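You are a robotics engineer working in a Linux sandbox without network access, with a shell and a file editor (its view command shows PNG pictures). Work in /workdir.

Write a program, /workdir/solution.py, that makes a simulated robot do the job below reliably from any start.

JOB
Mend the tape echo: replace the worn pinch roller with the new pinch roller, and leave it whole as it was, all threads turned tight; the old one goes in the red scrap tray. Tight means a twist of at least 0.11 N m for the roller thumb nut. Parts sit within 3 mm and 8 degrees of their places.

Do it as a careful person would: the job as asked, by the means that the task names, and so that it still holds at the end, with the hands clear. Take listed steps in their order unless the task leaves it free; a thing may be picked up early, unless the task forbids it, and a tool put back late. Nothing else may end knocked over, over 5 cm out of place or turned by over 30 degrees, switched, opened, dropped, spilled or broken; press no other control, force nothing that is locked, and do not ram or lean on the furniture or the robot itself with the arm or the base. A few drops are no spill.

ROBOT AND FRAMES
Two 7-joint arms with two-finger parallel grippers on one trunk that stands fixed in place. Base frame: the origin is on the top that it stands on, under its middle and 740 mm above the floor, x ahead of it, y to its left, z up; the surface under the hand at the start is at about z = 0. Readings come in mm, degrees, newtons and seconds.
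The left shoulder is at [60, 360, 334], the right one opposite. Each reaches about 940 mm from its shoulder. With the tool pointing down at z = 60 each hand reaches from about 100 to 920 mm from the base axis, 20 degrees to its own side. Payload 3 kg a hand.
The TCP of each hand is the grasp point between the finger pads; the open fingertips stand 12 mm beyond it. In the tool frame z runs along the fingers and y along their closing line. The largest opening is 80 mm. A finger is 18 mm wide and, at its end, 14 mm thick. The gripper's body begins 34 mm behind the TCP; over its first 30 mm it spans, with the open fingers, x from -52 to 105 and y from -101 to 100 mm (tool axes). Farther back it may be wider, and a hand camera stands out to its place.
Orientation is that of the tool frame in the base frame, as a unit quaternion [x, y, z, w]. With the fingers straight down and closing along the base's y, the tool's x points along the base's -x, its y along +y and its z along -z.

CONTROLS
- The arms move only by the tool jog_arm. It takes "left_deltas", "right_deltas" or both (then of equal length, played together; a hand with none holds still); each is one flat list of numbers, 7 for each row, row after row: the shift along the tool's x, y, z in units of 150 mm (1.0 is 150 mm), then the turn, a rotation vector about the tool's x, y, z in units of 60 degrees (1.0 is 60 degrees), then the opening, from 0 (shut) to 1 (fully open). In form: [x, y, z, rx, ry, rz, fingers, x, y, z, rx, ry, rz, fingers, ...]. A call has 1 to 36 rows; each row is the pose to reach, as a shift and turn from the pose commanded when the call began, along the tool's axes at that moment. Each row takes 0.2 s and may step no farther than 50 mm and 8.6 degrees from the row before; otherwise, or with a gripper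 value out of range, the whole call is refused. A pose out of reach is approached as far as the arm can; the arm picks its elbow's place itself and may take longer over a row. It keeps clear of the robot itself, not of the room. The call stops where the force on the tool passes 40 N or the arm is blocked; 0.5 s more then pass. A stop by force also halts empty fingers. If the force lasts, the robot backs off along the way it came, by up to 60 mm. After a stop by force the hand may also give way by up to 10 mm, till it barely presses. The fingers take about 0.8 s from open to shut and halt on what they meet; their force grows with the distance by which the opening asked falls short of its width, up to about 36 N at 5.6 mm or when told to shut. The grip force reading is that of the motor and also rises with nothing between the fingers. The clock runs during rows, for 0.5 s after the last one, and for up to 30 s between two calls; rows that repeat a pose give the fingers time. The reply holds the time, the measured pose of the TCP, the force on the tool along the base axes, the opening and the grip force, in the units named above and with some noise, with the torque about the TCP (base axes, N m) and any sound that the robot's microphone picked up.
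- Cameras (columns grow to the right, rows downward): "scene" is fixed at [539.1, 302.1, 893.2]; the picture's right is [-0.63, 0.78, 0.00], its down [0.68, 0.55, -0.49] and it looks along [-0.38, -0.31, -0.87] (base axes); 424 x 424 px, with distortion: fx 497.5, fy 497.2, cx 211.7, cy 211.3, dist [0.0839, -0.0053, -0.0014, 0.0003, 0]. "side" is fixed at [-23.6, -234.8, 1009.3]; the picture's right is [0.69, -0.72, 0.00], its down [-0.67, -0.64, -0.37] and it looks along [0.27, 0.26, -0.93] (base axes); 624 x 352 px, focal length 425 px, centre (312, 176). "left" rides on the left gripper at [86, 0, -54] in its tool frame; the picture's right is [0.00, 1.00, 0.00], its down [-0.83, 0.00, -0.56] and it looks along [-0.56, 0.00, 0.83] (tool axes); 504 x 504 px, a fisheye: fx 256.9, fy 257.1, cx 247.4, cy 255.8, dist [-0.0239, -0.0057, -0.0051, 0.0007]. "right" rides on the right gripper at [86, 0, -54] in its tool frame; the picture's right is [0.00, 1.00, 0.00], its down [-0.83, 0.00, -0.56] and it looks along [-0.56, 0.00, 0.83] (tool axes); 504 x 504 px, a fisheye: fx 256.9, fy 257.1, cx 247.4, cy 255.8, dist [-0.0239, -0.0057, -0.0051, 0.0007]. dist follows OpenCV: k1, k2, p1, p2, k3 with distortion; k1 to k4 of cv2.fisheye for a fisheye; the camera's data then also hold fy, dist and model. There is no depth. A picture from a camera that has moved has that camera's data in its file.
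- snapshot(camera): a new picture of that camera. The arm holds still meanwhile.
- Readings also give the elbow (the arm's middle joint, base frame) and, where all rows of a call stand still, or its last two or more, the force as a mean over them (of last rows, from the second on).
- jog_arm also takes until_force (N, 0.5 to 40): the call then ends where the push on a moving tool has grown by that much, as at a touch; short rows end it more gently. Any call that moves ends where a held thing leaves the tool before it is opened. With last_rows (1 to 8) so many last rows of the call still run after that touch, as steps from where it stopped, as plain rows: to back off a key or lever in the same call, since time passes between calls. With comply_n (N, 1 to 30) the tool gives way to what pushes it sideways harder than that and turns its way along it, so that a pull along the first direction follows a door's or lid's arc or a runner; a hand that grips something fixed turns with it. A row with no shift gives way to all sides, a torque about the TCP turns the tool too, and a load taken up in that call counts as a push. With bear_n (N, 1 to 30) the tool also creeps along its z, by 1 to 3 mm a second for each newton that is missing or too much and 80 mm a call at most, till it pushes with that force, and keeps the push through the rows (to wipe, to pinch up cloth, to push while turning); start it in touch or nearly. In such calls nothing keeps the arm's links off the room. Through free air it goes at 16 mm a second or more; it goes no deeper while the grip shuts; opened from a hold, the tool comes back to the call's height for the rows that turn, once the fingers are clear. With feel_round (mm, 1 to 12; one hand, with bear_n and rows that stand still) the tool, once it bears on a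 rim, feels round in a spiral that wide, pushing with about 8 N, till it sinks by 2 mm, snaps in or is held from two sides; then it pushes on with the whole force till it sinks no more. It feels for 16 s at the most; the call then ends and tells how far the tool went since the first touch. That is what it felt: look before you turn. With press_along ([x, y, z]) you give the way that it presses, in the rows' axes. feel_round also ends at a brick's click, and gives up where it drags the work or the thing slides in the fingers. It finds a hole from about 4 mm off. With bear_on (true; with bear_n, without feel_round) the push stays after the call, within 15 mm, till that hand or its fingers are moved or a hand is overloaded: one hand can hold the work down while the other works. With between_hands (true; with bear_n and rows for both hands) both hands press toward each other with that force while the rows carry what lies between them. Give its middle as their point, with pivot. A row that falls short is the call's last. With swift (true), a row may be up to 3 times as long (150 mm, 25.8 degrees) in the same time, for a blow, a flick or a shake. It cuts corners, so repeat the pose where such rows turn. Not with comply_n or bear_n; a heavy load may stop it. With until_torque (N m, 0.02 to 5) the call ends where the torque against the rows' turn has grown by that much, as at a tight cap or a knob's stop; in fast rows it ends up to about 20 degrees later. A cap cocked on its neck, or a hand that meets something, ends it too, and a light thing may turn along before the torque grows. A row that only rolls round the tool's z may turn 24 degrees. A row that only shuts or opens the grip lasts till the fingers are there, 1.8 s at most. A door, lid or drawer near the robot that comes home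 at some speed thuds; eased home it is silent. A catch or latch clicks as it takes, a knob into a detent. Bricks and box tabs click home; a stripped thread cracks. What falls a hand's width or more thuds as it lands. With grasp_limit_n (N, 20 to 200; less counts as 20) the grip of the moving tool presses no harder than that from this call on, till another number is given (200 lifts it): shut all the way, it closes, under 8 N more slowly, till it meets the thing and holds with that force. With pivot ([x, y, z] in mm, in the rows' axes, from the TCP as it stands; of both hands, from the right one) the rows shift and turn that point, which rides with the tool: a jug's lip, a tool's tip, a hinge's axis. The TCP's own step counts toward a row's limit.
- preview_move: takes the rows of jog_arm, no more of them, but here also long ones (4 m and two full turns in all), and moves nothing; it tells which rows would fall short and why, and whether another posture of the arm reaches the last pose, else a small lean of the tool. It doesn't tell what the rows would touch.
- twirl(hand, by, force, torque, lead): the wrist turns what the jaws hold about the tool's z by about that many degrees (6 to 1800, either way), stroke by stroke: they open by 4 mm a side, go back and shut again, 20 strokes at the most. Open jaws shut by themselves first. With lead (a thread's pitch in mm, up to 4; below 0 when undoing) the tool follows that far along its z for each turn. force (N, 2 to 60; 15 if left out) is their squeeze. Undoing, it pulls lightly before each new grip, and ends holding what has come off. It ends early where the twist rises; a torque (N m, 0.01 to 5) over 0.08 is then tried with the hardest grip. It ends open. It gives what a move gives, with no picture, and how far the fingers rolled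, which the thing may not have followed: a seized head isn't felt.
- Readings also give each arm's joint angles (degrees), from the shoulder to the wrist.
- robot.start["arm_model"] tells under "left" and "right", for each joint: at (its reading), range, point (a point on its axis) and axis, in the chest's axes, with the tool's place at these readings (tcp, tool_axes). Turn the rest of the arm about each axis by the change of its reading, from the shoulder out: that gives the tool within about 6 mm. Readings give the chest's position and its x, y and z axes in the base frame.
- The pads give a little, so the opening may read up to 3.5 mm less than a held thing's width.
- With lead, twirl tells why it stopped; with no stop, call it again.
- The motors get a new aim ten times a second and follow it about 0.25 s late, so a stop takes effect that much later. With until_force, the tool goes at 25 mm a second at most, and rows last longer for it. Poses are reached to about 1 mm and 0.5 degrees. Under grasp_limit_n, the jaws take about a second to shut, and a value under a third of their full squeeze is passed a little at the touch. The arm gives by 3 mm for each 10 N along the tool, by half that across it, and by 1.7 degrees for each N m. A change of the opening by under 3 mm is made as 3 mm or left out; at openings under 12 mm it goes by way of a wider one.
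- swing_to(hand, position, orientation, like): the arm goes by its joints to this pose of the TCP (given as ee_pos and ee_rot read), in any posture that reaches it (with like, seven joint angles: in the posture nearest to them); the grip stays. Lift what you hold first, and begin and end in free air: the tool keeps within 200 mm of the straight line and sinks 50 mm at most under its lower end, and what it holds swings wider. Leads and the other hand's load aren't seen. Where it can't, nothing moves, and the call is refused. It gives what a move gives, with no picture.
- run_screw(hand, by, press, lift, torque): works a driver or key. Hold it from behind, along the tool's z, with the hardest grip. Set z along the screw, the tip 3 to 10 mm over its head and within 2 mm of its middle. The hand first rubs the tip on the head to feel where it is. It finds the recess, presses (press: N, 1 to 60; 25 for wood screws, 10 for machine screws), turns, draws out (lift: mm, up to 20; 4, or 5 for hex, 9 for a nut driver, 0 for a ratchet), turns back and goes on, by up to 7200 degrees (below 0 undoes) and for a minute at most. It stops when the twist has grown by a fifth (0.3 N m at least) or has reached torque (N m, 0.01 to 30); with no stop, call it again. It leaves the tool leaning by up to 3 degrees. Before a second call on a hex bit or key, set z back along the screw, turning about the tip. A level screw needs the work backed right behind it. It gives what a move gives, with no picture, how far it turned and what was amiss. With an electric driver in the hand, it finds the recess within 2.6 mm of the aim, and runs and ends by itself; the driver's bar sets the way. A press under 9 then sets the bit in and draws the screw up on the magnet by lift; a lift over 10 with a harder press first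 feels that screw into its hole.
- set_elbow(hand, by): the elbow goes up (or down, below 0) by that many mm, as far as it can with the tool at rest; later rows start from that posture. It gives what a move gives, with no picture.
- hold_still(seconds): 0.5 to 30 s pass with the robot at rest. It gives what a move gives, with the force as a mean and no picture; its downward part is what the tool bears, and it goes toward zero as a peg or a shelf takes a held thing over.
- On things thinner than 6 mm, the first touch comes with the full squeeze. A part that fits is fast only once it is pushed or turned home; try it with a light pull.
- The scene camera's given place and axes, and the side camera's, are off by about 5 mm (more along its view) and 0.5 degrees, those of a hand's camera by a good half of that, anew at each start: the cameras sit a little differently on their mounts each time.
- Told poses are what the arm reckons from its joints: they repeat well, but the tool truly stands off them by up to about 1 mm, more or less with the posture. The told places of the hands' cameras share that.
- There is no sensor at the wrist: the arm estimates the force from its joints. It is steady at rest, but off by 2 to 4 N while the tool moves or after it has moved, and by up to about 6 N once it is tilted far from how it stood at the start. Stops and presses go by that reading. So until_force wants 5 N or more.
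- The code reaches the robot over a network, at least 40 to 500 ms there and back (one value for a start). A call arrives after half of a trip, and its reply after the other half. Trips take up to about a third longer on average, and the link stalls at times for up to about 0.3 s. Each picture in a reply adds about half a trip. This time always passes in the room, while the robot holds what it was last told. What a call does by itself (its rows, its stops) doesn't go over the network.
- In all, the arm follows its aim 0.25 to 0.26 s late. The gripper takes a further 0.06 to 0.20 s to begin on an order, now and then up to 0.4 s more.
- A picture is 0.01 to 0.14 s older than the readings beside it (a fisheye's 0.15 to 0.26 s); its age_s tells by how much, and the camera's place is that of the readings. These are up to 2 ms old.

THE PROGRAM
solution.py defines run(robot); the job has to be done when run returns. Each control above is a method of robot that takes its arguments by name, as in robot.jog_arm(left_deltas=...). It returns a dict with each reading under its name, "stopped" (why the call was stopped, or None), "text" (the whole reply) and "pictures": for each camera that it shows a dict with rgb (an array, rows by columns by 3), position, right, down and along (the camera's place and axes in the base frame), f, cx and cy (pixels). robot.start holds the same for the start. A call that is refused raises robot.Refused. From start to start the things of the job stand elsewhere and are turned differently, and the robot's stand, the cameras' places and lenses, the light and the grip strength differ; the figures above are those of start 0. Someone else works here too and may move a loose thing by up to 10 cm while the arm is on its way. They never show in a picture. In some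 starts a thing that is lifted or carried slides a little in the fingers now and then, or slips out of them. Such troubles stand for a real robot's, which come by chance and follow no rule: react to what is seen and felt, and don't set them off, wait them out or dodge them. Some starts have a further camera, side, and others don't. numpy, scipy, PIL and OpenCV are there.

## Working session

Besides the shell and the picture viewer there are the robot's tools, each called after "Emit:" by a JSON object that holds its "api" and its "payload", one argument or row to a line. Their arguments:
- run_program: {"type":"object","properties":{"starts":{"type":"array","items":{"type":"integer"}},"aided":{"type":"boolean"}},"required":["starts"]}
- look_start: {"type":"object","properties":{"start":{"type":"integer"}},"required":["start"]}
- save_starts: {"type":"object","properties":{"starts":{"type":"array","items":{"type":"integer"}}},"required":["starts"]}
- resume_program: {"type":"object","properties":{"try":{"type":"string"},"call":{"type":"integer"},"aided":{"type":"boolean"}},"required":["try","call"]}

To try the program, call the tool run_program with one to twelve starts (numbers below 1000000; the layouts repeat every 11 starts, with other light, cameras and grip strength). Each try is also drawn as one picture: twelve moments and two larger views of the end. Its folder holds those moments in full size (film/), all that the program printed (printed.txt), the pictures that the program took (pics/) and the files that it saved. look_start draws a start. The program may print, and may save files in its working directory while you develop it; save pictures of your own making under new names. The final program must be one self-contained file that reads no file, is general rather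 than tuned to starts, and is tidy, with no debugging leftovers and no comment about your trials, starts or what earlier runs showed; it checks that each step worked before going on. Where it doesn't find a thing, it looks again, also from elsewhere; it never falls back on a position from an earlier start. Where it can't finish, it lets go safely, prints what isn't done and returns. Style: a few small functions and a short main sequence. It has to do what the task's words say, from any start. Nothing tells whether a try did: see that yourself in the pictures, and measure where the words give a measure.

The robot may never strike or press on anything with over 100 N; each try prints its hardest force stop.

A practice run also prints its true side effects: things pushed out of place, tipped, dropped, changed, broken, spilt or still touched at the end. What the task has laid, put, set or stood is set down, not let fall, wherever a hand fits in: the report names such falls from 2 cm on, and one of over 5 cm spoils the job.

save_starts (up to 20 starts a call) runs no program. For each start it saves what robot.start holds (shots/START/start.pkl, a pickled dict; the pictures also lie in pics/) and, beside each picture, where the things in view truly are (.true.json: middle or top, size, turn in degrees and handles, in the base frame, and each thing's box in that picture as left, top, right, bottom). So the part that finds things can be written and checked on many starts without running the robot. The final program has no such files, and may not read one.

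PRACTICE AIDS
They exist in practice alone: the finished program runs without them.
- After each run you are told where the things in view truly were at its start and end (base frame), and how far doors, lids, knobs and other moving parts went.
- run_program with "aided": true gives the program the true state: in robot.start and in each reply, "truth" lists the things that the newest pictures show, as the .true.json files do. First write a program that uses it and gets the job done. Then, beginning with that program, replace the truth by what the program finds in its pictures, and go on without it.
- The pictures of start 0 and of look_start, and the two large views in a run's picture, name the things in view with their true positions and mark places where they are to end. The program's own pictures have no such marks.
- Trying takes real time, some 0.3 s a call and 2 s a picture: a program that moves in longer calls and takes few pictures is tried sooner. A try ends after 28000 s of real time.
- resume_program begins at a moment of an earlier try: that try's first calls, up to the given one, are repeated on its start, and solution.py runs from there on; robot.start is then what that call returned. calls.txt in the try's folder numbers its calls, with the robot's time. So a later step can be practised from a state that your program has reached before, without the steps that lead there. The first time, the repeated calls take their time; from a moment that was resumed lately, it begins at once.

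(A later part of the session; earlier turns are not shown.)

```bash
cd /workdir; ls; ls src tmp; cat mk.sh; cat src/a_head.py src/b_arm.py
```

```text
__pycache__
kin.py
lib0.py
mk.sh
pics
probe.py
runs
shots
solution.py
src
start0
tmp
viz.py
src:
a_head.py
b_arm.py
c_room.py
e_bench.py
f_plan.py
g_job.py
y_dev.py
z_truth.py

tmp:
a.png
all_left.png
all_right.png
all_scene.png
all_side.png
b.png
c.png
cal.pkl
cal1.py
cal2.py
cal3.py
cal_b.pkl
ev1.pkl
ev1.py
exp.py
fake.py
index.pkl
index.py
l2.py
lib1.py
log.txt
m1.py
m2.py
m3.py
m4.py
sight0.py
v1.py
#!/bin/bash
# usage: mk.sh truth|dev|final
cd /workdir
case $1 in
 truth) cat src/a_head.py src/b_arm.py src/c_room.py src/e_bench.py src/f_plan.py src/g_job.py src/y_dev.py src/z_truth.py > solution.py;;
 dev) cat src/[a-g]_*.py src/y_dev.py src/x_note.py > solution.py;;
 final) cat src/[a-g]_*.py > solution.py;;
esac
python -m py_compile solution.py && wc -l solution.py
"""Replace the pinch roller of a tape echo.

Lengths are in mm and angles in degrees, in the base frame. A hand's pose is
[x, y, z, yaw, pitch]; a part's place is [x, y, z of its foot, yaw];
a frame on the table is [x, y, yaw].
The machine's frame lies in the roller's spindle, u toward its back, v to its left.
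"""
from collections import namedtuple
from contextlib import suppress

import cv2
import numpy as np
from scipy.ndimage import maximum_filter1d
from scipy.optimize import least_squares
from scipy.spatial.transform import Rotation

# width and height; how far over its foot the TCP takes it; its foot's height on the machine
Part = namedtuple("Part", "name width height grip seat")
HOOD = Part("hood", 22, 77, 75, 62)
NUT = Part("thumb nut", 24, 12, 13.5, 101)
WASHER = Part("washer", 26, 8, 13.5, 92)
WORN = Part("worn roller", 37, 16, 14, 76)
NEW = Part("new roller", 37, 16, 14, 76)

DECK, COVER, SPINDLE_TOP, TRAY_FLOOR, TRAY_RIM = 62, 72, 110, 4, 35
HOOD_MIDDLE, HOOD_BODY = (6, 0), 61
ON_COVER = {NUT: (87, 15), WASHER: (87, 75), WORN: (87, 145), NEW: (87, 145)}
TRAVEL, PLAY = 145, 14
REST_POSTURE = [0, -42, 0, 112, 0, 110, 0]
GIVE = 0.3
LEAD, THREAD, TIGHT = 1.0, 6, 0.16


class Trouble(Exception):
    """A step did not work."""


def turned(yaw):
    c, s = np.cos(np.radians(yaw)), np.sin(np.radians(yaw))
    return np.array([[c, -s], [s, c]])


def in_base(frame, uv):
    return np.asarray(uv, float) @ turned(frame[2]).T + frame[:2]


def in_frame(frame, xy):
    return (np.asarray(xy, float) - frame[:2]) @ turned(frame[2])


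def wrapped(angle, period=360):
    return (angle + period / 2) % period - period / 2


def apart(a, b):
    return float(np.hypot(a[0] - b[0], a[1] - b[1]))


def around(count):
    angles = np.linspace(0, 2 * np.pi, count, endpoint=False)
    return np.c_[np.cos(angles), np.sin(angles)]


def excess(amount):
    return np.maximum(0, amount) ** 2


def tool_axes(pose):
    """The fingers point down, leaning toward the heading yaw by pitch; the camera trails."""
    return Rotation.from_euler("ZY", pose[..., 3:] * [1, -1] + [0, 180], degrees=True)


def raised(pose, z):
    return np.array([pose[0], pose[1], z, pose[3], pose[4]])


# ---------------------------------------------------------------- the arms

class Arm:
    def __init__(self, robot, side):
        model = robot.start["arm_model"][side]
        self.robot, self.side, self.reply = robot, side, robot.start
        self.shoulder = np.add(robot.start["chest position"], model["point"][0])
        self.roll_sign = -np.sign(np.dot(model["axis"][6], model["tool_axes"][2]))
        self.roll_range = model["range"][6]
        self.out = np.sign(self.shoulder[1])
        self.opening, self.resting, self.heard = 80, False, ""
        self.take_reading()

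    def read(self, name):
        return np.asarray(self.reply[f"{self.side}_{name}"], float)

    def bearing(self, place):
        return np.degrees(np.arctan2(place[1] - self.shoulder[1], place[0] - self.shoulder[0]))

    def take_reading(self):
        """Go on from the measured pose; the wrist joint tells the yaw's whole turns."""
        place, self.axes = self.read("ee_pos"), Rotation.from_quat(self.read("ee_rot"))
        x, y, _ = self.axes.as_matrix().T
        about = self.bearing(place) + self.roll_sign * self.read("joint angles")[6]
        yaw = about + wrapped(np.degrees(np.arctan2(-y[0], y[1])) - about)
        self.pose = np.array([*place, yaw, -np.degrees(np.arcsin(x[2]))])

    def rows(self, poses):
        rows, last = [], np.zeros(3)
        for pose in poses:
            turn = (self.axes.inv() * tool_axes(pose)).as_rotvec(degrees=True)
            if np.linalg.norm(turn - last) > 180:
                turn *= 1 - 360 / np.linalg.norm(turn)
            shift, last = self.axes.inv().apply(pose[:3] - self.pose[:3]), turn
            rows += [*shift / 150, *turn / 60, self.opening / 80]
        return {f"{self.side}_deltas": [float(v) for v in rows]}

    def call(self, control, **arguments):
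        self.reply = getattr(self.robot, control)(**arguments)
        self.resting = False
        self.heard += str(self.reply.get("heard", ""))
        self.take_reading()
        return self.reply["stopped"] or ""

    def follow(self, way, step=35, **options):
        """Move through the poses; False if the hand was stopped or fell short."""
        poses = filled([self.pose, *way], step, 7.5)
        for i in range(0, len(poses), 22):
            batch = poses[i:i + 22]
            stopped = self.call("jog_arm", **self.rows(batch), **options)
            if stopped or np.linalg.norm(self.pose[:3] - batch[-1][:3]) > 5:
                return False
            self.pose = (self.pose + batch[-1]) / 2
            self.axes = Rotation.concatenate([self.axes, tool_axes(batch[-1])]).mean()
        return True

    def lower(self, pose, force=12):
        """Feel the way to a pose; False if the hand met something. A first stop may be false."""
        for _ in range(2):
            if self.follow([pose], step=5, until_force=force):
                return True
            if "changed by" not in (self.reply["stopped"] or ""):
                break
        return False

    def press(self, force, **options):
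        """Bear down, then take the push off: under load the hand would spring on as it opens."""
        idle = self.read("wrist_force")[2]
        stopped = self.call("jog_arm", **self.rows([self.pose] * 8), bear_n=force, **options)
        if not stopped:
            give = GIVE * (self.read("wrist_force")[2] - idle)
            self.call("jog_arm", **self.rows([raised(self.pose, self.pose[2] + give)] * 2))
        return stopped

    def grip(self, opening):
        self.opening = opening
        self.follow([self.pose, self.pose])

    def holds(self, part):
        return self.opening == 0 and -4 < self.read("opening") - part.width < 2.5

    def can_follow(self, way):
        poses = filled([self.pose, *way], 30, 10)
        poses = poses[::-(len(poses) // 36 + 1)][::-1]
        return "short" not in self.robot.preview_move(**self.rows(poses))["text"]

    def strain(self, poses):
        """0 for an easy pose, growing toward the ends of the reach and the wrist's roll."""
        along = tool_axes(poses).apply([0, 0, 1])
        wrist = poses[:, :3] - 207 * along - self.shoulder
        depth = np.sum(wrist * along, axis=1)
        span = np.hypot(np.linalg.norm(wrist - depth[:, None] * along, axis=1) - 88, depth)
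        roll = self.roll_sign * (poses[:, 3] - self.bearing(poses[0]))
        spare = np.minimum(roll - self.roll_range[0], self.roll_range[1] - roll)
        return excess((330 - span) / 80) + excess((span - 630) / 65) + excess((40 - spare) / 25)

    def across(self, start, goal):
        """Closely spaced poses from start to goal, bent round the arm's own base."""
        poses = np.array([start, *filled([start, goal], 20, 7)])
        offset = poses[:, :2] - self.shoulder[:2]
        radius = np.linalg.norm(offset, axis=1)
        least = np.linspace(min(radius[0], 340), min(radius[-1], 340), len(poses))
        poses[:, :2] += offset * np.maximum(0, least / radius - 1)[:, None]
        return poses

    def lift_elbow(self):
        """The elbow wanders sideways over many moves, toward the walls and the trunk."""
        with suppress(self.robot.Refused):
            self.call("set_elbow", hand=self.side, by=300)

    def rest(self):
        """Stand high in front of the own shoulder, out of the other arm's way."""
        if not self.resting:
            self.follow([raised(self.pose, max(self.pose[2], 340))])
            self.call("swing_to", hand=self.side, position=[340, self.shoulder[1] + 30 * self.out, 620],
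                      orientation=[0, 1, 0, 0], like=REST_POSTURE)
            self.resting = True


def filled(way, step, turn):
    """The poses after the first, with more between them so that no step is too long."""
    poses = []
    for a, b in zip(way, way[1:]):
        count = max(1, np.linalg.norm((b - a)[:3]) / step, np.linalg.norm((b - a)[3:]) / turn)
        poses += list(np.linspace(a, b, int(np.ceil(count)) + 1)[1:])
    return poses
```

```bash
cd /workdir; cat src/c_room.py src/e_bench.py src/f_plan.py
```

```text
# ---------------------------------------------------------------- room for the hand

def box(frame, u0, u1, v0, v1, top):
    """An obstacle that stands on the table: middle, yaw, half sizes and height."""
    middle = in_base(frame, [(u0 + u1) / 2, (v0 + v1) / 2])
    return np.array([*middle, frame[2], (u1 - u0) / 2, (v1 - v0) / 2, top])


def robot_boxes(arms):
    origin = np.zeros(3)
    boxes = [box(origin, -120, 64, -25, 25, 107), box(origin, -45, 45, -45, 45, 50), box(origin, -80, 20, -22, 22, 900)]
    for arm in arms:
        boxes += [box(np.array([*arm.shoulder[:2], yaw]), -62, 62, -62, 62, 420) for yaw in (0, 45)]
        boxes.append(box(np.array([*arm.shoulder[:2], 0]), -100, 75, -100, 100, 80))
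    return boxes


def machine_boxes(frame):
    return [box(frame, -66, 122, -73, 203, DECK), box(frame, -80, -60, 35, 155, 45),
            box(frame, 62, 112, -20, 186, COVER), box(frame, 0, 40, 55, 190, 80),
            box(frame, 22, 28, -3, 3, 95), box(frame, -3, 3, -3, 3, SPINDLE_TOP)]


def tray_boxes(frame):
    return [box(frame + [0, 0, yaw], 49, 55, -55, 55, TRAY_RIM) for yaw in (0, 90, 180, 270)]


def leaflet_boxes(frame):
    """Steps over the leaning sheet; the frame lies in the middle of its lower edge."""
    return [box(frame, 0.55 * (top - 30), 195, -212, 212, top) for top in range(30, 271, 30)]


def part_boxes(part, place):
    frame, r = place[[0, 1, 3]], 0.45 * part.width
    boxes = [box(frame, -r, r, -r, r, place[2] + part.height)]
    if part is HOOD:
        boxes.append(box(frame, -38, 38, -46, 46, place[2] + HOOD_BODY))
    return boxes


def hand_points(opening, held=None):
    """Points in the tool frame on the fingers, the body, its two attachments, the wrist and the load."""
    def block(xs, ys, zs):
        return np.stack(np.meshgrid(xs, ys, zs), -1).reshape(-1, 3)

    def ring(radius, z):
        return np.c_[radius * around(16), np.full(16, z)]

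    pad = opening / 2
    return np.vstack([
        block([-9, 0, 9], [-pad - 14, -pad - 2, pad + 2, pad + 14], [11, 0]),
        block([-10, 10], [-pad - 21, pad + 21], [-15]), block([-11, 11], [-pad - 28, pad + 28], [-25]),
        block([-22, 22], np.linspace(-101, 101, 13), [-34, -50, -70, -110]),
        block([-52], [-16, 0, 16], [-42, -54, -66, -80]), block([-37], [-16, 16], [-42]),
        block([50, 70, 88, 105], [-14, 14], [-49, -64, -78]), ring(48, -110), ring(62, -170), ring(62, -240),
        *[ring(radius, held.grip) for radius in ([20, 40, 60] if held is HOOD else [held.width / 2] if held else [])]])


def gaps(poses, points, boxes):
    """For each box, how far each point of each pose lies beside it, and how far above it."""
    points = points @ tool_axes(poses).as_matrix().transpose(0, 2, 1) + poses[:, None, :3]
    for b in boxes:
        beside = np.maximum(np.abs(in_frame(b, points[..., :2])) - b[3:5], 0)
        yield np.linalg.norm(beside, axis=2), points[..., 2] - b[5]


def clearance(poses, points, boxes):
    """For each pose, the least distance from the boxes; 0 in touch or inside."""
    return np.min([np.hypot(beside, np.maximum(over, 0)).min(axis=1) for beside, over in gaps(poses, points, boxes)], axis=0)


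def headroom(poses, points, boxes, margin=14):
    """For each pose, how far it has to rise to clear the boxes under it."""
    return np.max([np.where(beside < margin, margin - over, -1e3).max(axis=1) for beside, over in gaps(poses, points, boxes)], axis=0)


# ---------------------------------------------------------------- what is known of the table

class Bench:
    def __init__(self, robot):
        self.robot = robot
        self.arms = [Arm(robot, "left"), Arm(robot, "right")]
        self.main = self.machine = self.tray = None
        self.places, self.others, self.bare = {}, [], []
        self.trunk = robot_boxes(self.arms)

    def obstacles(self, but):
        boxes = self.others + machine_boxes(self.machine) + tray_boxes(self.tray)
        return boxes + [b for part, place in self.places.items() if part is not but for b in part_boxes(part, place)]

    def on_machine(self, uv, z):
        return np.array([*in_base(self.machine, uv), z, self.machine[2]])

    def seat(self, part):
        return self.on_machine(HOOD_MIDDLE if part is HOOD else (0, 0), part.seat)

    def on_cover(self, part):
        return self.on_machine(ON_COVER.get(part, (87, 145)), COVER)

    def in_tray(self):
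        return np.array([*self.tray[:2], TRAY_FLOOR, 0])

    def on_spindle(self, place):
        return apart(place, self.machine) < 4 and place[2] > COVER

    def make_way_for(self, arm):
        for other in self.arms:
            if other is not arm:
                other.rest()


# ---------------------------------------------------------------- choosing a hand and its way

Leg = namedtuple("Leg", "cost arm take give goal")
YAWS = np.arange(-300, 301, 4.0)


def holding_poses(bench, arm, part, place, yaws, pitch=0):
    """The poses that hold the part at a place, and how awkward each is."""
    z = place[2] + part.grip + 7 * abs(np.sin(np.radians(pitch)))
    poses = np.array([[*place[:2], z, yaw, pitch] for yaw in yaws])
    boxes = [b for b in bench.obstacles(part) + bench.trunk if b[5] > place[2] + 1 and apart(b, place) < 500]
    room = clearance(poses, hand_points(part.width + PLAY), boxes)
    return poses, arm.strain(poses) + excess((20 - room) / 17) + 5 * (room < 0.5)


def way_between(bench, arm, start, goal, held=None):
    """Poses from over the start to over the goal: high when empty, low with a load."""
    poses = arm.across(start, goal)
    boxes = bench.obstacles(held) + bench.trunk[:2]
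    needed = poses[:, 2] + headroom(poses, hand_points(arm.opening, held), boxes)
    poses[:, 2] = np.maximum(maximum_filter1d(needed, 3), held.grip + 28 if held else np.maximum(poses[:, 2], TRAVEL))
    poses[0, 2] = max(poses[0, 2], start[2])
    return list(poses)


def legs(bench, part, goal, holder):
    """Ways for one hand to take the part, unless it holds it already, and bring it to the goal."""
    place = bench.places[part]
    upright = part is HOOD or bench.on_spindle(place) or bench.on_spindle(goal)
    turn = wrapped(goal[3] - place[3]) if part is HOOD else 0
    for arm in [holder] if holder else [bench.main] if upright else bench.arms:
        yaws = YAWS + wrapped(arm.pose[3], 4) * bool(holder)
        for pitch in [15 * round(arm.pose[4] / 15)] if holder else [0] if upright else [0, -15, -30, 15]:
            takes, taking = holding_poses(bench, arm, part, place, yaws, pitch)
            gives, giving = holding_poses(bench, arm, part, goal, yaws + turn, pitch)
            taking = abs(yaws - arm.pose[3]) if holder else taking + abs(yaws - arm.pose[3]) / 3000
            giving += abs(pitch) / 35 + 9 * (pitch != 0 and upright)
            costs = taking[:, None] + giving + abs(yaws[:, None] - yaws) / (0.01 if part is HOOD else 500)
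            for some in np.array_split(np.arange(len(yaws)), 15):
                j, i = np.unravel_index(costs.T[some].argmin(), (len(some), len(yaws)))
                yield Leg(costs[i, some[j]], arm, arm.pose if holder else takes[i], gives[some[j]], goal)


def next_leg(bench, part, goals, holder=None):
    """The easiest leg that the arm can really follow, to one of some goals with a cost each."""
    choices = [leg._replace(cost=leg.cost + cost) for cost, goal in goals for leg in legs(bench, part, goal, holder)]
    for leg in sorted((leg for leg in choices if leg.cost < 5), key=lambda leg: leg.cost)[:40]:
        arm = leg.arm
        bench.make_way_for(arm)
        there = [] if holder else [*way_between(bench, arm, arm.pose, leg.take), leg.take]
        if arm.can_follow([*there, *way_between(bench, arm, leg.take, leg.give, part), leg.give]):
            return leg
    raise Trouble(f"no hand can move the {part.name}")


def travel(bench, arm, goal, held=None):
    """Go over everything in the way, and feel the way down to the goal."""
    bench.make_way_for(arm)
    way = way_between(bench, arm, arm.pose, goal, held)
    return arm.follow(way[:1], step=15) and arm.follow(way[1:], step=25) and arm.lower(goal)


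def hood_stands(bench):
    """Bare spots of the table near the hood but away from the other work, with a cost each."""
    hood, stands = bench.places[HOOD], []

    def cost(xy):
        crowding = sum(excess((170 - apart(xy, other)) / 40) for other in (bench.places[NEW], bench.tray))
        return apart(xy, hood) / 300 + crowding + excess((200 - xy[0]) / 100)

    for xy in sorted(bench.bare, key=cost):
        if len(stands) < 8 and all(apart(xy, stand) > 60 for _, stand in stands):
            stands.append((cost(xy), np.array([*xy, 0, hood[3]])))
    return stands


def goals_for(bench, part, aim):
    """Where the part may go next; the cover also serves to pass a part from hand to hand."""
    if aim == "aside":
        return hood_stands(bench) if part is HOOD else [(0, bench.on_cover(part))]
    goals = [(0, bench.seat(part) if aim == "seat" else bench.in_tray())]
    if part is not HOOD and apart(bench.places[part], bench.on_cover(part)) > 15:
        goals.append((0.8, bench.on_cover(part)))
    return goals


def arrived(bench, part, aim):
    place = bench.places[part]
    if part is HOOD and aim == "aside":
        return place[2] < 5
    goal, near = {"aside": (bench.on_cover(part), 15), "tray": (bench.in_tray(), 32), "seat": (bench.seat(part), 3)}[aim]
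    return apart(place, goal) < near and abs(place[2] - goal[2]) < 3
```

```bash
cd /workdir; cat src/g_job.py src/y_dev.py src/z_truth.py
```

```text
# ---------------------------------------------------------------- handling the parts

def above(pose, part):
    return raised(pose, pose[2] - part.grip + part.height + 28)


def take(bench, part, goals):
    """Look, and grip the part where it lies. Gives the arm, or None if it has to be tried anew."""
    leg = next_leg(bench, part, goals)
    arm, expected = leg.arm, bench.places[part]
    arm.opening = part.width + PLAY
    there = travel(bench, arm, above(leg.take, part))
    place = bench.places[part] = find(bench, arm, part)
    if not there or apart(place, expected) > 7 or abs(place[2] - expected[2]) > 3 or apart(arm.pose, leg.take) > 5:
        return None
    pose = np.array([*place[:2], *leg.take[2:]])
    if arm.follow([raised(pose, arm.pose[2])]) and arm.lower(pose):
        arm.grip(0)
    if arm.holds(part):
        return arm
    let_go(arm, part)
    return None


def let_go(arm, part):
    arm.grip(part.width + PLAY)
    arm.follow([above(arm.pose, part)], step=10)
    arm.lift_elbow()


def set_down(bench, part, leg):
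    arm = leg.arm
    if travel(bench, arm, raised(leg.give, leg.give[2] + 25), part):
        arm.lower(raised(leg.give, leg.give[2] - 6), force=6)
    return arm.pose[2] < leg.give[2] + 12 and apart(arm.pose, leg.give) < 5


def slide_on(bench, part, leg):
    """Feel the part onto the spindle and down to its seat, the nut down to its thread."""
    arm, rim = leg.arm, SPINDLE_TOP + part.grip
    if not travel(bench, arm, raised(leg.give, rim + 12), part):
        return False
    sank = "sank" in arm.press(8, feel_round=4)
    if not (sank and arm.holds(part) and apart(arm.pose, leg.give) < 6):
        return False
    if part is NUT:
        screw_tight(arm)
    return True


def snap_on(bench, part, leg):
    """Press the hood home over its plate till it clicks, trying it a little turned if need be."""
    arm = leg.arm
    if not travel(bench, arm, raised(leg.give, leg.give[2] + 20), part):
        return False
    for turn in (0, 2.5, -2.5, 0, 5, -5):
        pose, arm.heard = leg.give + [0, 0, 0, turn, 0], ""
        arm.follow([raised(pose, pose[2] + 14)], step=8)
        arm.heard = ""
        arm.lower(pose, force=6)
        if not arm.holds(part):
            return False
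        arm.press(30, comply_n=3)
        if "snap" in arm.heard:
            return True
    return False


def put(bench, arm, part, aim):
    """Bring the held part toward its aim, or else aside; it may slip out on the way."""
    for attempt in (aim, "aside", "aside"):
        leg = next_leg(bench, part, goals_for(bench, part, attempt), arm)
        fit = set_down if apart(leg.goal, bench.seat(part)) > 1 else snap_on if part is HOOD else slide_on
        if fit(bench, part, leg):
            return leg.goal
        if not arm.holds(part):
            return np.array([*arm.pose[:2], 0, leg.goal[3]])
    raise Trouble(f"the {part.name} can't be set down")


def bring(bench, part, aim):
    """Move a part until it is seen where it should be, wherever it gets to meanwhile."""
    for _ in range(12):
        arm = take(bench, part, goals_for(bench, part, aim))
        if arm:
            if part is NUT and bench.on_spindle(bench.places[NUT]):
                unscrew(arm)
            bench.places[part] = put(bench, arm, part, aim)
            let_go(arm, part)
            bench.places[part] = find(bench, arm, part)
            if arrived(bench, part, aim):
                return
    raise Trouble(f"the {part.name} does not get to its place")


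def unscrew(arm):
    for _ in range(6):
        if "come off" in arm.call("twirl", hand=arm.side, by=-1800, lead=-LEAD, force=30):
            return
    raise Trouble("the thumb nut does not come off")


def screw_tight(arm):
    def tighten(by):
        return "twist" in arm.call("twirl", hand=arm.side, by=by, lead=LEAD, force=20, torque=TIGHT)

    if any(tighten(1800) for _ in range(5)):
        if any(tighten(40) and abs(arm.reply["fingers rolled"]) < 4 for _ in range(4)):
            return
    raise Trouble("the thumb nut does not get tight")


def clear_hands(bench):
    """Set down whatever is still held, and go to rest."""
    for arm in bench.arms:
        if arm.opening == 0 and arm.read("opening") > 3:
            arm.lower(raised(arm.pose, 10), force=6)
        arm.grip(56)
        arm.rest()


def run(robot):
    bench = Bench(robot)
    steps = [("hood off", HOOD, "aside"), ("thumb nut off", NUT, "aside"), ("washer off", WASHER, "aside"),
             ("worn roller into the tray", WORN, "tray"), ("new roller on", NEW, "seat"),
             ("washer on", WASHER, "seat"), ("thumb nut on and tight", NUT, "seat"), ("hood on", HOOD, "seat")]
    try:
        survey(bench)
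        while steps:
            bring(bench, *steps[0][1:])
            steps.pop(0)
    except (Trouble, robot.Refused) as why:
        print(f"Stopped: {why}. Not done: {', '.join(step[0] for step in steps)}.")
    clear_hands(bench)


# ================================================================ dev harness
import pickle as _pk, sys as _sys, traceback as _tb
np.set_printoptions(precision=1, suppress=True, linewidth=250)
_NAMES = {'green roller hood': 'hood', 'roller thumb nut': 'thumb nut', 'white roller washer': 'washer', 'worn pinch roller': 'worn roller', 'new pinch roller': 'new roller', 'red scrap tray inside': 'tray', 'tape echo': 'echo', 'tape echo leaflet': 'leaflet'}
def log(*a):
    with open('log.txt', 'a') as f: print(*a, file=f)
class _Spy:
    def __init__(s, robot):
        s._r, s.start, s.Refused, s.n, s.truth, s.seen = robot, robot.start, robot.Refused, 0, {}, {}
        s._note(robot.start)
    def _note(s, r):
        s.seen = {_NAMES.get(t['name'], t['name']): t for t in r.get('truth') or []}
        for k, t in s.seen.items():
            o = s.truth.get(k)
            if o != t: log('      T', k, t.get('centre', t.get('top')), 'yaw', t.get('yaw'), 'tilt', t.get('tilt'), t.get('foot_top_z'))
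            s.truth[k] = t
    def __getattr__(s, name):
        def call(**kw):
            who = [f.name for f in _tb.extract_stack()[:-1] if f.name not in ('<lambda>', '<module>', 'call', 'run', '_run', '_run_code', '_run_module_as_main', 'follow', 'bring', '<genexpr>')][-4:]
            try: r = getattr(s._r, name)(**kw)
            except s.Refused as e:
                log('REFUSED', name, e); raise
            s.n += 1
            args = {k: (len(v) // 7 if k.endswith('deltas') else v) for k, v in kw.items()}
            if name == 'snapshot':
                p = dict(r['pictures'][kw['camera']]); p['png'] = cv2.imencode('.png', p.pop('rgb'))[1]
                side = kw['camera']
                _pk.dump(dict(pic=p, truth=r.get('truth'), who=who, side=side, last=s.__dict__.get('last_' + side), note=s.__dict__.get('note')), open('p%03d.pkl' % s.n, 'wb'))
                log(s.n, 'snap', side, '>'.join(who), s.__dict__.get('note', ''))
            elif name == 'preview_move':
                log(s.n, 'preview', args, r['text'][:200].replace('\n', ' | ') if 'short' in r['text'] else 'ok')
            else:
                side = kw.get('hand') or ('left' if 'left_deltas' in kw else 'right')
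                R = Rotation.from_quat(r[side + '_ee_rot']).as_matrix()
                s.__dict__['last_' + side] = {k[len(side) + 1:]: v for k, v in r.items() if k.startswith(side)}
                extra = {k: v for k, v in r.items() if 'rolled' in k or 'first touch' in k or 'heard' in k or 'sound' in k}
                log(s.n, 't%.0f' % r['time'], '>'.join(who), name[:5], side[0], {k: v for k, v in args.items() if k != 'hand'}, np.array(r[side + '_ee_pos']), 'y%.1f p%.1f' % (np.degrees(np.arctan2(-R[0, 1], R[1, 1])), -np.degrees(np.arcsin(R[2, 0]))),
                    'op', r[side + '_opening'], 'g', r[side + '_finger_force'], 'F', r[side + '_wrist_force'], 'q', np.round(r[side + '_joint angles']).astype(int), extra or '', (r['stopped'] or '')[:140])
            if 'truth' in r: s._note(r)
            return r
        return call
_run = run
def run(robot):
    try: _run(_Spy(robot))
    except Exception:
        log(_tb.format_exc()); raise


def true_place(t, part):
    return np.array([*t['centre'][:2], t['foot_top_z'][0], t['yaw'] + 90 if part is HOOD else 0], float)
def survey(bench):
    rb = bench.robot
    for arm in bench.arms: arm.rest()
    for arm, ys in zip(bench.arms, ((300, 0), (-300,))):
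        for y in ys:
            pose = np.array([392., y, 400, 0, -20]); arm.follow([pose], step=45); rb.snapshot(camera=arm.side)
        arm.rest()
    T = rb.truth
    hood = true_place(T['hood'], HOOD); bench.places[HOOD] = hood
    bench.places[NEW] = true_place(T['new roller'], NEW)
    bench.machine = np.array([*in_base(hood[[0, 1, 3]], [-6, 0]), hood[3]])
    bench.tray = np.array([*T['tray']['top'][:2], T['tray']['yaw']])
    l = T['leaflet']; lf = np.array([*in_base(np.array([*l['centre'][:2], l['yaw'] + 90]), [-96, 0]), l['yaw'] + 90])
    bench.others = leaflet_boxes(lf)
    for n in ('enamel mug', 'duct tape', 'pen pot', 'insulating tape'):
        if n in T: bench.others.append(box(np.array([*T[n]['centre'][:2], 0]), -55, 55, -55, 55, 100))
    for p in (NUT, WASHER, WORN): bench.places[p] = bench.seat(p)
    g = np.stack(np.meshgrid(np.arange(60, 600, 15), np.arange(-600, 450, 15)), -1).reshape(-1, 2).astype(float)
    d = np.min([np.linalg.norm(np.maximum(np.abs(in_frame(b, g)) - b[3:5], 0), axis=1) for b in bench.obstacles(None) + bench.trunk], axis=0)
    bench.bare = list(g[d > 80])
    def cost(arm): return sum(holding_poses(bench, arm, p, q, YAWS, 0)[0].shape[0] * 0 + arm.strain(holding_poses(bench, arm, p, q, YAWS, 0)[0]).min() for p, q in ((NUT, bench.seat(NUT)), (NUT, bench.on_cover(NUT)), (WASHER, bench.on_cover(WASHER)), (NEW, bench.on_cover(NEW))))
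    log('costs', [cost(a) for a in bench.arms])
    bench.main = min(bench.arms, key=cost)
    arm = bench.main
    for dy, z in ((0, 200), (-80, 170), (80, 170), (0, 170)):
        travel(bench, arm, np.array([*hood[:2], z, hood[3] + dy + 35 * arm.out * -1, 0])); rb.note = ('calib',); rb.snapshot(camera=arm.side)
def find(bench, arm, part):
    rb = bench.robot; rb.note = ('find', part.name, bench.places[part], bench.machine)
    rb.snapshot(camera=arm.side)
    if part.name not in rb.seen:
        log('NOT SEEN', part.name)
        arm.follow([raised(arm.pose, 300)]); rb.snapshot(camera=arm.side)
        if part.name not in rb.seen: rb.snapshot(camera='scene')
        if part.name not in rb.seen: raise Trouble('lost ' + part.name)
    t = rb.seen[part.name]
    if 'tray' in rb.truth: bench.tray = np.array([*rb.truth['tray']['top'][:2], rb.truth['tray']['yaw']])
    if 20 < t['tilt'] < 160: raise Trouble('tilted ' + part.name)
    p = true_place(t, part)
    if part is NUT and apart(p, bench.machine) < 3: bench.machine[:2] = p[:2]
    return p
```

```bash
cd /workdir; cat tmp/sight0.py tmp/lib1.py tmp/index.py viz.py
```

```text
import numpy as np, cv2
from scipy.spatial.transform import Rotation
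def around(count):
    angles = np.linspace(0, 2 * np.pi, count, endpoint=False)
    return np.c_[np.cos(angles), np.sin(angles)]

# tint (red over green, green over blue) and lightness beside the surroundings
GREEN, RED, BRASS, RUST = (-0.65, 0.62, 0), (0.95, 0.1, 0), (0.33, 0.88, 0.1), (0.52, 0.76, 0)
BLACK, STEEL, WHITE = (0.05, 0.05, -0.25), (0.05, 0.25, 0.1), (0.08, 0.25, 0.2)

def circle(radius, count=24):
    return radius / np.cos(np.pi / count) * around(count)

def oblong(u0, u1, v0, v1, count=7):
    corners = [(u0, v0), (u1, v0), (u1, v1), (u0, v1), (u0, v0)]
    return np.vstack([np.linspace(a, b, count, endpoint=False) for a, b in zip(corners, corners[1:])])

def prism(outline, foot, top, colour, walls=True):
    a, b = outline, np.roll(outline, -1, axis=0)
    spots = 0.36 * (a + b) + 0.28 * outline.mean(axis=0)
    one = np.ones((len(a), 1))
    wall = walls * (b - a)[:, ::-1] * [1, -1]
    return np.vstack([np.stack([np.c_[a, z * one], np.c_[b, z * one], np.c_[spots, z * one],
                                np.c_[wall, 0 * one], one * [0, 0, up], one * colour], 1) for z, up in ((foot, -1), (top, 1))])

def disc(w,h,colour,hub=None):
    return np.vstack([prism(circle(w/2),0,h,colour), prism(circle(3,8),0,h,BLACK,False)]+([prism(circle(7.5,16),0,h,hub,False)] if hub else []))
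SK={'hood':(77,np.vstack([prism(oblong(-37.5,37.5,-45.5,45.5),0,61,GREEN),prism(circle(11,16),61,77,BLACK)])),
 'thumb nut':(12,disc(24,12,STEEL)),'washer':(8,disc(26,8,WHITE)),'worn roller':(16,disc(37,16,RUST,BRASS)),'new roller':(16,disc(37,16,BLACK,BRASS)),
 'tray':(35,prism(oblong(-55,55,-55,55),0,35,RED))}
def blur(image, sigma):
    return cv2.GaussianBlur(image, (0, 0), sigma)
class View:
    def __init__(self, picture, shift=0):
        self.lens, self.eye = picture, np.add(picture["position"], shift)
        self.axes = np.array([picture[k] for k in ("right", "down", "along")])
        rgb = picture["rgb"].astype(np.float32)
        white = np.median(rgb[460:490, 200:300], axis=(0, 1))
        smooth = blur(rgb, 1)
        dx, dy = (cv2.Sobel(smooth, -1, *order) for order in ((1, 0), (0, 1)))
        xx, yy, xy = (dx * dx).sum(2), (dy * dy).sum(2), (dx * dy).sum(2)
        usual = cv2.dilate(xx + yy, np.ones((3,3))) + 3 * np.median((xx + yy)[100:400,100:400])
        levels = np.log(smooth * white.mean() / white + 4)
        tint = -np.diff(levels, axis=2)
        tint /= np.sqrt((tint ** 2).sum(2, keepdims=True) + 0.1)
        light = levels.mean(2)
        self.maps = np.dstack([(xx - yy) / usual, 2 * xy / usual, tint, 0.3 * np.tanh(2*(light - blur(light, 20)))]).astype(np.float32)
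        self.cache={}
    def pixels(self, points):
        x, y, z = np.moveaxis(((points - self.eye) @ self.axes.T).astype(np.float32), -1, 0)
        r = np.hypot(x, y) + 1e-6
        t = np.arctan2(r, z)
        scale = t * np.polyval(np.float32([*self.lens["dist"][::-1], 1]), t * t) / r
        return np.stack([self.lens["f"] * x * scale + self.lens["cx"], self.lens["fy"] * y * scale + self.lens["cy"]], -1).astype(np.float32)
    def sample(self, pixels, sigma):
        if sigma not in self.cache:
            m=self.maps.copy(); m[...,:2]=blur(m[...,:2],sigma)*np.hypot(1,sigma/1.2); self.cache[sigma]=(m[...,:2].copy(),m[...,2:].copy())
        return self.cache[sigma]
def attitude(places):
    return (Rotation.from_rotvec(np.c_[places[:, 4:], 0 * places[:, 0]], degrees=True) * Rotation.from_euler("z", places[:, 3], degrees=True)).as_matrix()
def likeness(view, name, places, sigma, parts=False):
    h, sk = SK[name]
    R, middle = attitude(places), places[:, :3] + [0, 0, h / 2]
    local = sk[:, :3] - [0, 0, h / 2]
    eye = np.einsum('ni,nij->nj', view.eye - middle, R)
    wall, face = (eye @ sk[:, k].T > np.sum(local[:, 0] * sk[:, k], axis=1) for k in (3, 4))
    px = view.pixels(local.reshape(-1, 3) @ R.transpose(0, 2, 1) + middle[:, None]).reshape(len(places), -1, 3, 2)
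    E, C = view.sample(None, sigma)
    d = px[:, :, 1] - px[:, :, 0]
    e = cv2.remap(E, (px[:, :, 0] + px[:, :, 1]) / 2, None, cv2.INTER_LINEAR)
    x, y = d[..., 0], d[..., 1]
    edge = (e[..., 0] * (y * y - x * x) - e[..., 1] * 2 * x * y) / (x * x + y * y + 1e-6)
    c = cv2.remap(C, np.ascontiguousarray(px[:, :, 2]), None, cv2.INTER_LINEAR, borderValue=(9,9,9))
    col = np.exp(-((c - sk[:, 5]) ** 2).sum(-1) / 0.2)
    seen = wall | face
    a, b = (edge * seen).sum(1) / seen.sum(1), (col * face).sum(1) / (face.sum(1) + 1e-6)
    return (a, b) if parts else a + 0.5*b
def search(views, name, seeds, spread, keep=12, rng=np.random.default_rng(0)):
    def score(places, sigma): return np.concatenate([sum(likeness(v, name, places[i:i+4000], sigma) for v in views) for i in range(0,len(places),4000)]) / len(views)
    best = seeds[np.argsort(-score(seeds, 2))[:keep]]
    for sigma, size in ((2,1),(2,.7),(1,.5),(1,.35),(.5,.25),(.5,.18),(.5,.12),(.5,.08)):
        noise = rng.normal(size=(40, *best.shape)) * spread * size; noise[0] = 0
        tries = best + noise
        s = score(tries.reshape(-1, 6), sigma).reshape(40, -1)
        best = tries[s.argmax(0), np.arange(len(best))]
    k = s.max(0).argmax()
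    return best[k], s.max()
exec(open('/workdir/tmp/cal2.py').read().split("rng=np")[0].replace("V=[View","V0=[0 for r in []]#").replace("; print(NOM)",""))
import os
NOM['position']=np.array([-86.2,0,54.2])
PAD=[9.4,41.4,49.0,54.0,-9.8,4.3]
def getcal():
    f='/workdir/tmp/cal_b.pkl'
    cal=pickle.load(open(f,'rb')) if os.path.exists(f) else {}
    rng=np.random.default_rng(0); SK['f']=(0,poly(PAD))
    for r in S:
        k=r['run'],r['side']
        if k not in cal: cal[k]=search([View({**viz.rec(r['f'])['pic'],**NOM})],'f',rng.normal(size=(4000,6))*[4,4,4,0,0,0],np.array([1.5,1.5,1.5,0,0,0]),6)[0][:3]
    pickle.dump(cal,open(f,'wb')); return cal
CAL=getcal()
def view(r,extra=0):
    p=viz.rec(r['f'])['pic']
    H=np.array([p[k] for k in('right','down','along')]).T@np.array([NOM[k] for k in('right','down','along')])
    v=View(p,-H@(CAL[r['run'],r['side']]+extra)); v.H=H; v.rgb=p['rgb']; return v
def draw(v,name,place,zoom=2,im=None):
    if im is None: im=cv2.resize(viz.gain(v.rgb,.55),None,fx=zoom,fy=zoom,interpolation=cv2.INTER_CUBIC)
    h,sk=SK[name]; R=attitude(place[None])[0]; mid=place[:3]+[0,0,h/2]; loc=sk[:,:2]-[0,0,h/2]; eye=(v.eye-mid)@R
    seen=((eye-loc[:,0])*sk[:,3]).sum(1)>0; seen|=((eye-loc[:,0])*sk[:,4]).sum(1)>0
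    px=(v.pixels(loc[seen]@R.T+mid)+.5)*zoom-.5
    for a,c in px: cv2.line(im,tuple((a*8).astype(int)),tuple((((a+c)/2)*8).astype(int)),(255,0,0),1,cv2.LINE_AA,3)
    return im
def tplace(t): return np.array([*t['centre'][:2],t['foot_top_z'][0],t['yaw']+90,0,0])
import sys; sys.path.insert(0,'/workdir')
import viz,glob,pickle,numpy as np,os
N={'green roller hood': 'hood', 'roller thumb nut': 'thumb nut', 'white roller washer': 'washer', 'worn pinch roller': 'worn roller', 'new pinch roller': 'new roller', 'red scrap tray inside': 'tray', 'tape echo': 'echo', 'tape echo leaflet': 'leaflet'}
old=pickle.load(open('/workdir/tmp/index.pkl','rb')) if os.path.exists('/workdir/tmp/index.pkl') else []
have={r['f'] for r in old}
for f in sorted(glob.glob('/workdir/runs/01[0-9]_*/p[0-9]*.pkl')+glob.glob('/workdir/runs/0[2-9][0-9]_*/p[0-9]*.pkl')):
    if f in have: continue
    d=pickle.load(open(f,'rb'))
    old.append(dict(f=f,run=f.split('/')[-2],who=d['who'],side=d['side'],note=d['note'],last=d['last'],T={N.get(t['name'],t['name']):t for t in d.get('truth') or []},pos=np.array(d['pic']['position'])))
pickle.dump(old,open('/workdir/tmp/index.pkl','wb')); print(len(old))
import numpy as np, cv2, pickle, json
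def project(p, X):
    X=np.asarray(X,float); d=X-np.array(p['position'])
    x,y,z=d@np.array(p['right']),d@np.array(p['down']),d@np.array(p['along'])
    k=np.array(p.get('dist',[0]*5)); fy=p.get('fy',p['f'])
    if p.get('model')=='fisheye':
        r=np.hypot(x,y); t=np.arctan2(r,z); t2=t*t
        s=t*(1+t2*(k[0]+t2*(k[1]+t2*(k[2]+t2*k[3]))))/np.maximum(r,1e-9)
        u,v=x*s,y*s
    else:
        a,b=x/z,y/z; r2=a*a+b*b; s=1+r2*(k[0]+r2*(k[1]+r2*k[4]))
        u=a*s+2*k[2]*a*b+k[3]*(r2+2*a*a); v=b*s+k[2]*(r2+2*b*b)+2*k[3]*a*b
    return np.stack([p['f']*u+p['cx'],fy*v+p['cy']],-1)
def plane(p,o,ex,ey,w,h,res):
    gx,gy=np.meshgrid(np.arange(-w/2,w/2,res),np.arange(-h/2,h/2,res))
    X=np.array(o,float)+gx[...,None]*np.array(ex,float)+gy[...,None]*np.array(ey,float)
    uv=project(p,X).astype(np.float32)
    return cv2.remap(p['rgb'],uv[...,0],uv[...,1],cv2.INTER_CUBIC)
def persp(p,target,fov,n=700,up=(0,0,1)):
    c=np.array(p['position']); a=np.array(target,float)-c; a/=np.linalg.norm(a)
    r=np.cross(a,up); r/=np.linalg.norm(r); d=np.cross(a,r)
    w=2*np.tan(np.radians(fov/2))*100
    return plane(p,c+100*a,r,d,w,w,w/n)[:n,:n]
def load(f):
    if f.endswith('.pkl'): return pickle.load(open(f,'rb'))['pic']
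    p=json.load(open(f[:-4]+'.json')); p={k:(np.array(v) if isinstance(v,list) else v) for k,v in p.items()}
    p['rgb']=cv2.imread(f)[...,::-1].copy(); return p
def gain(im,g=0.7):
    f=im.astype(np.float32); f/=np.percentile(f,99.5)+1e-6
    return (np.clip(f,0,1)**g*255).astype(np.uint8)
def save(f,im): cv2.imwrite(f,np.ascontiguousarray(im[...,::-1]))
def grid(ims,n):
    h=max(i.shape[0] for i in ims); w=max(i.shape[1] for i in ims)
    ims=[cv2.copyMakeBorder(i,0,h-i.shape[0],0,w-i.shape[1],cv2.BORDER_CONSTANT) for i in ims]
    while len(ims)%n: ims.append(np.zeros_like(ims[0]))
    return np.vstack([np.hstack(ims[i:i+n]) for i in range(0,len(ims),n)])
def ruled(p,o,ex,ey,w,h,res,step=20,g=0.6):
    im=gain(plane(p,o,ex,ey,w,h,res),g).copy()
    for k in range(-int(w/2)//step*step,int(w/2),step):
        x=int((w/2+k)/res); cv2.putText(im,str(k),(x-10,12),0,0.35,(255,255,0))
        for j in range(-int(h/2)//step*step,int(h/2),step): cv2.circle(im,(x,int((h/2+j)/res)),1,(255,0,0),-1)
    for j in range(-int(h/2)//step*step,int(h/2),step): cv2.putText(im,str(j),(2,int((h/2+j)/res)+4),0,0.35,(255,255,0))
    return im
def rec(f):
    d=pickle.load(open(f,'rb')); p=d['pic']
    if 'png' in p: p['rgb']=cv2.imdecode(p.pop('png'),1)
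    d['T']={t['name']:t for t in d.get('truth') or []}
    return d
```

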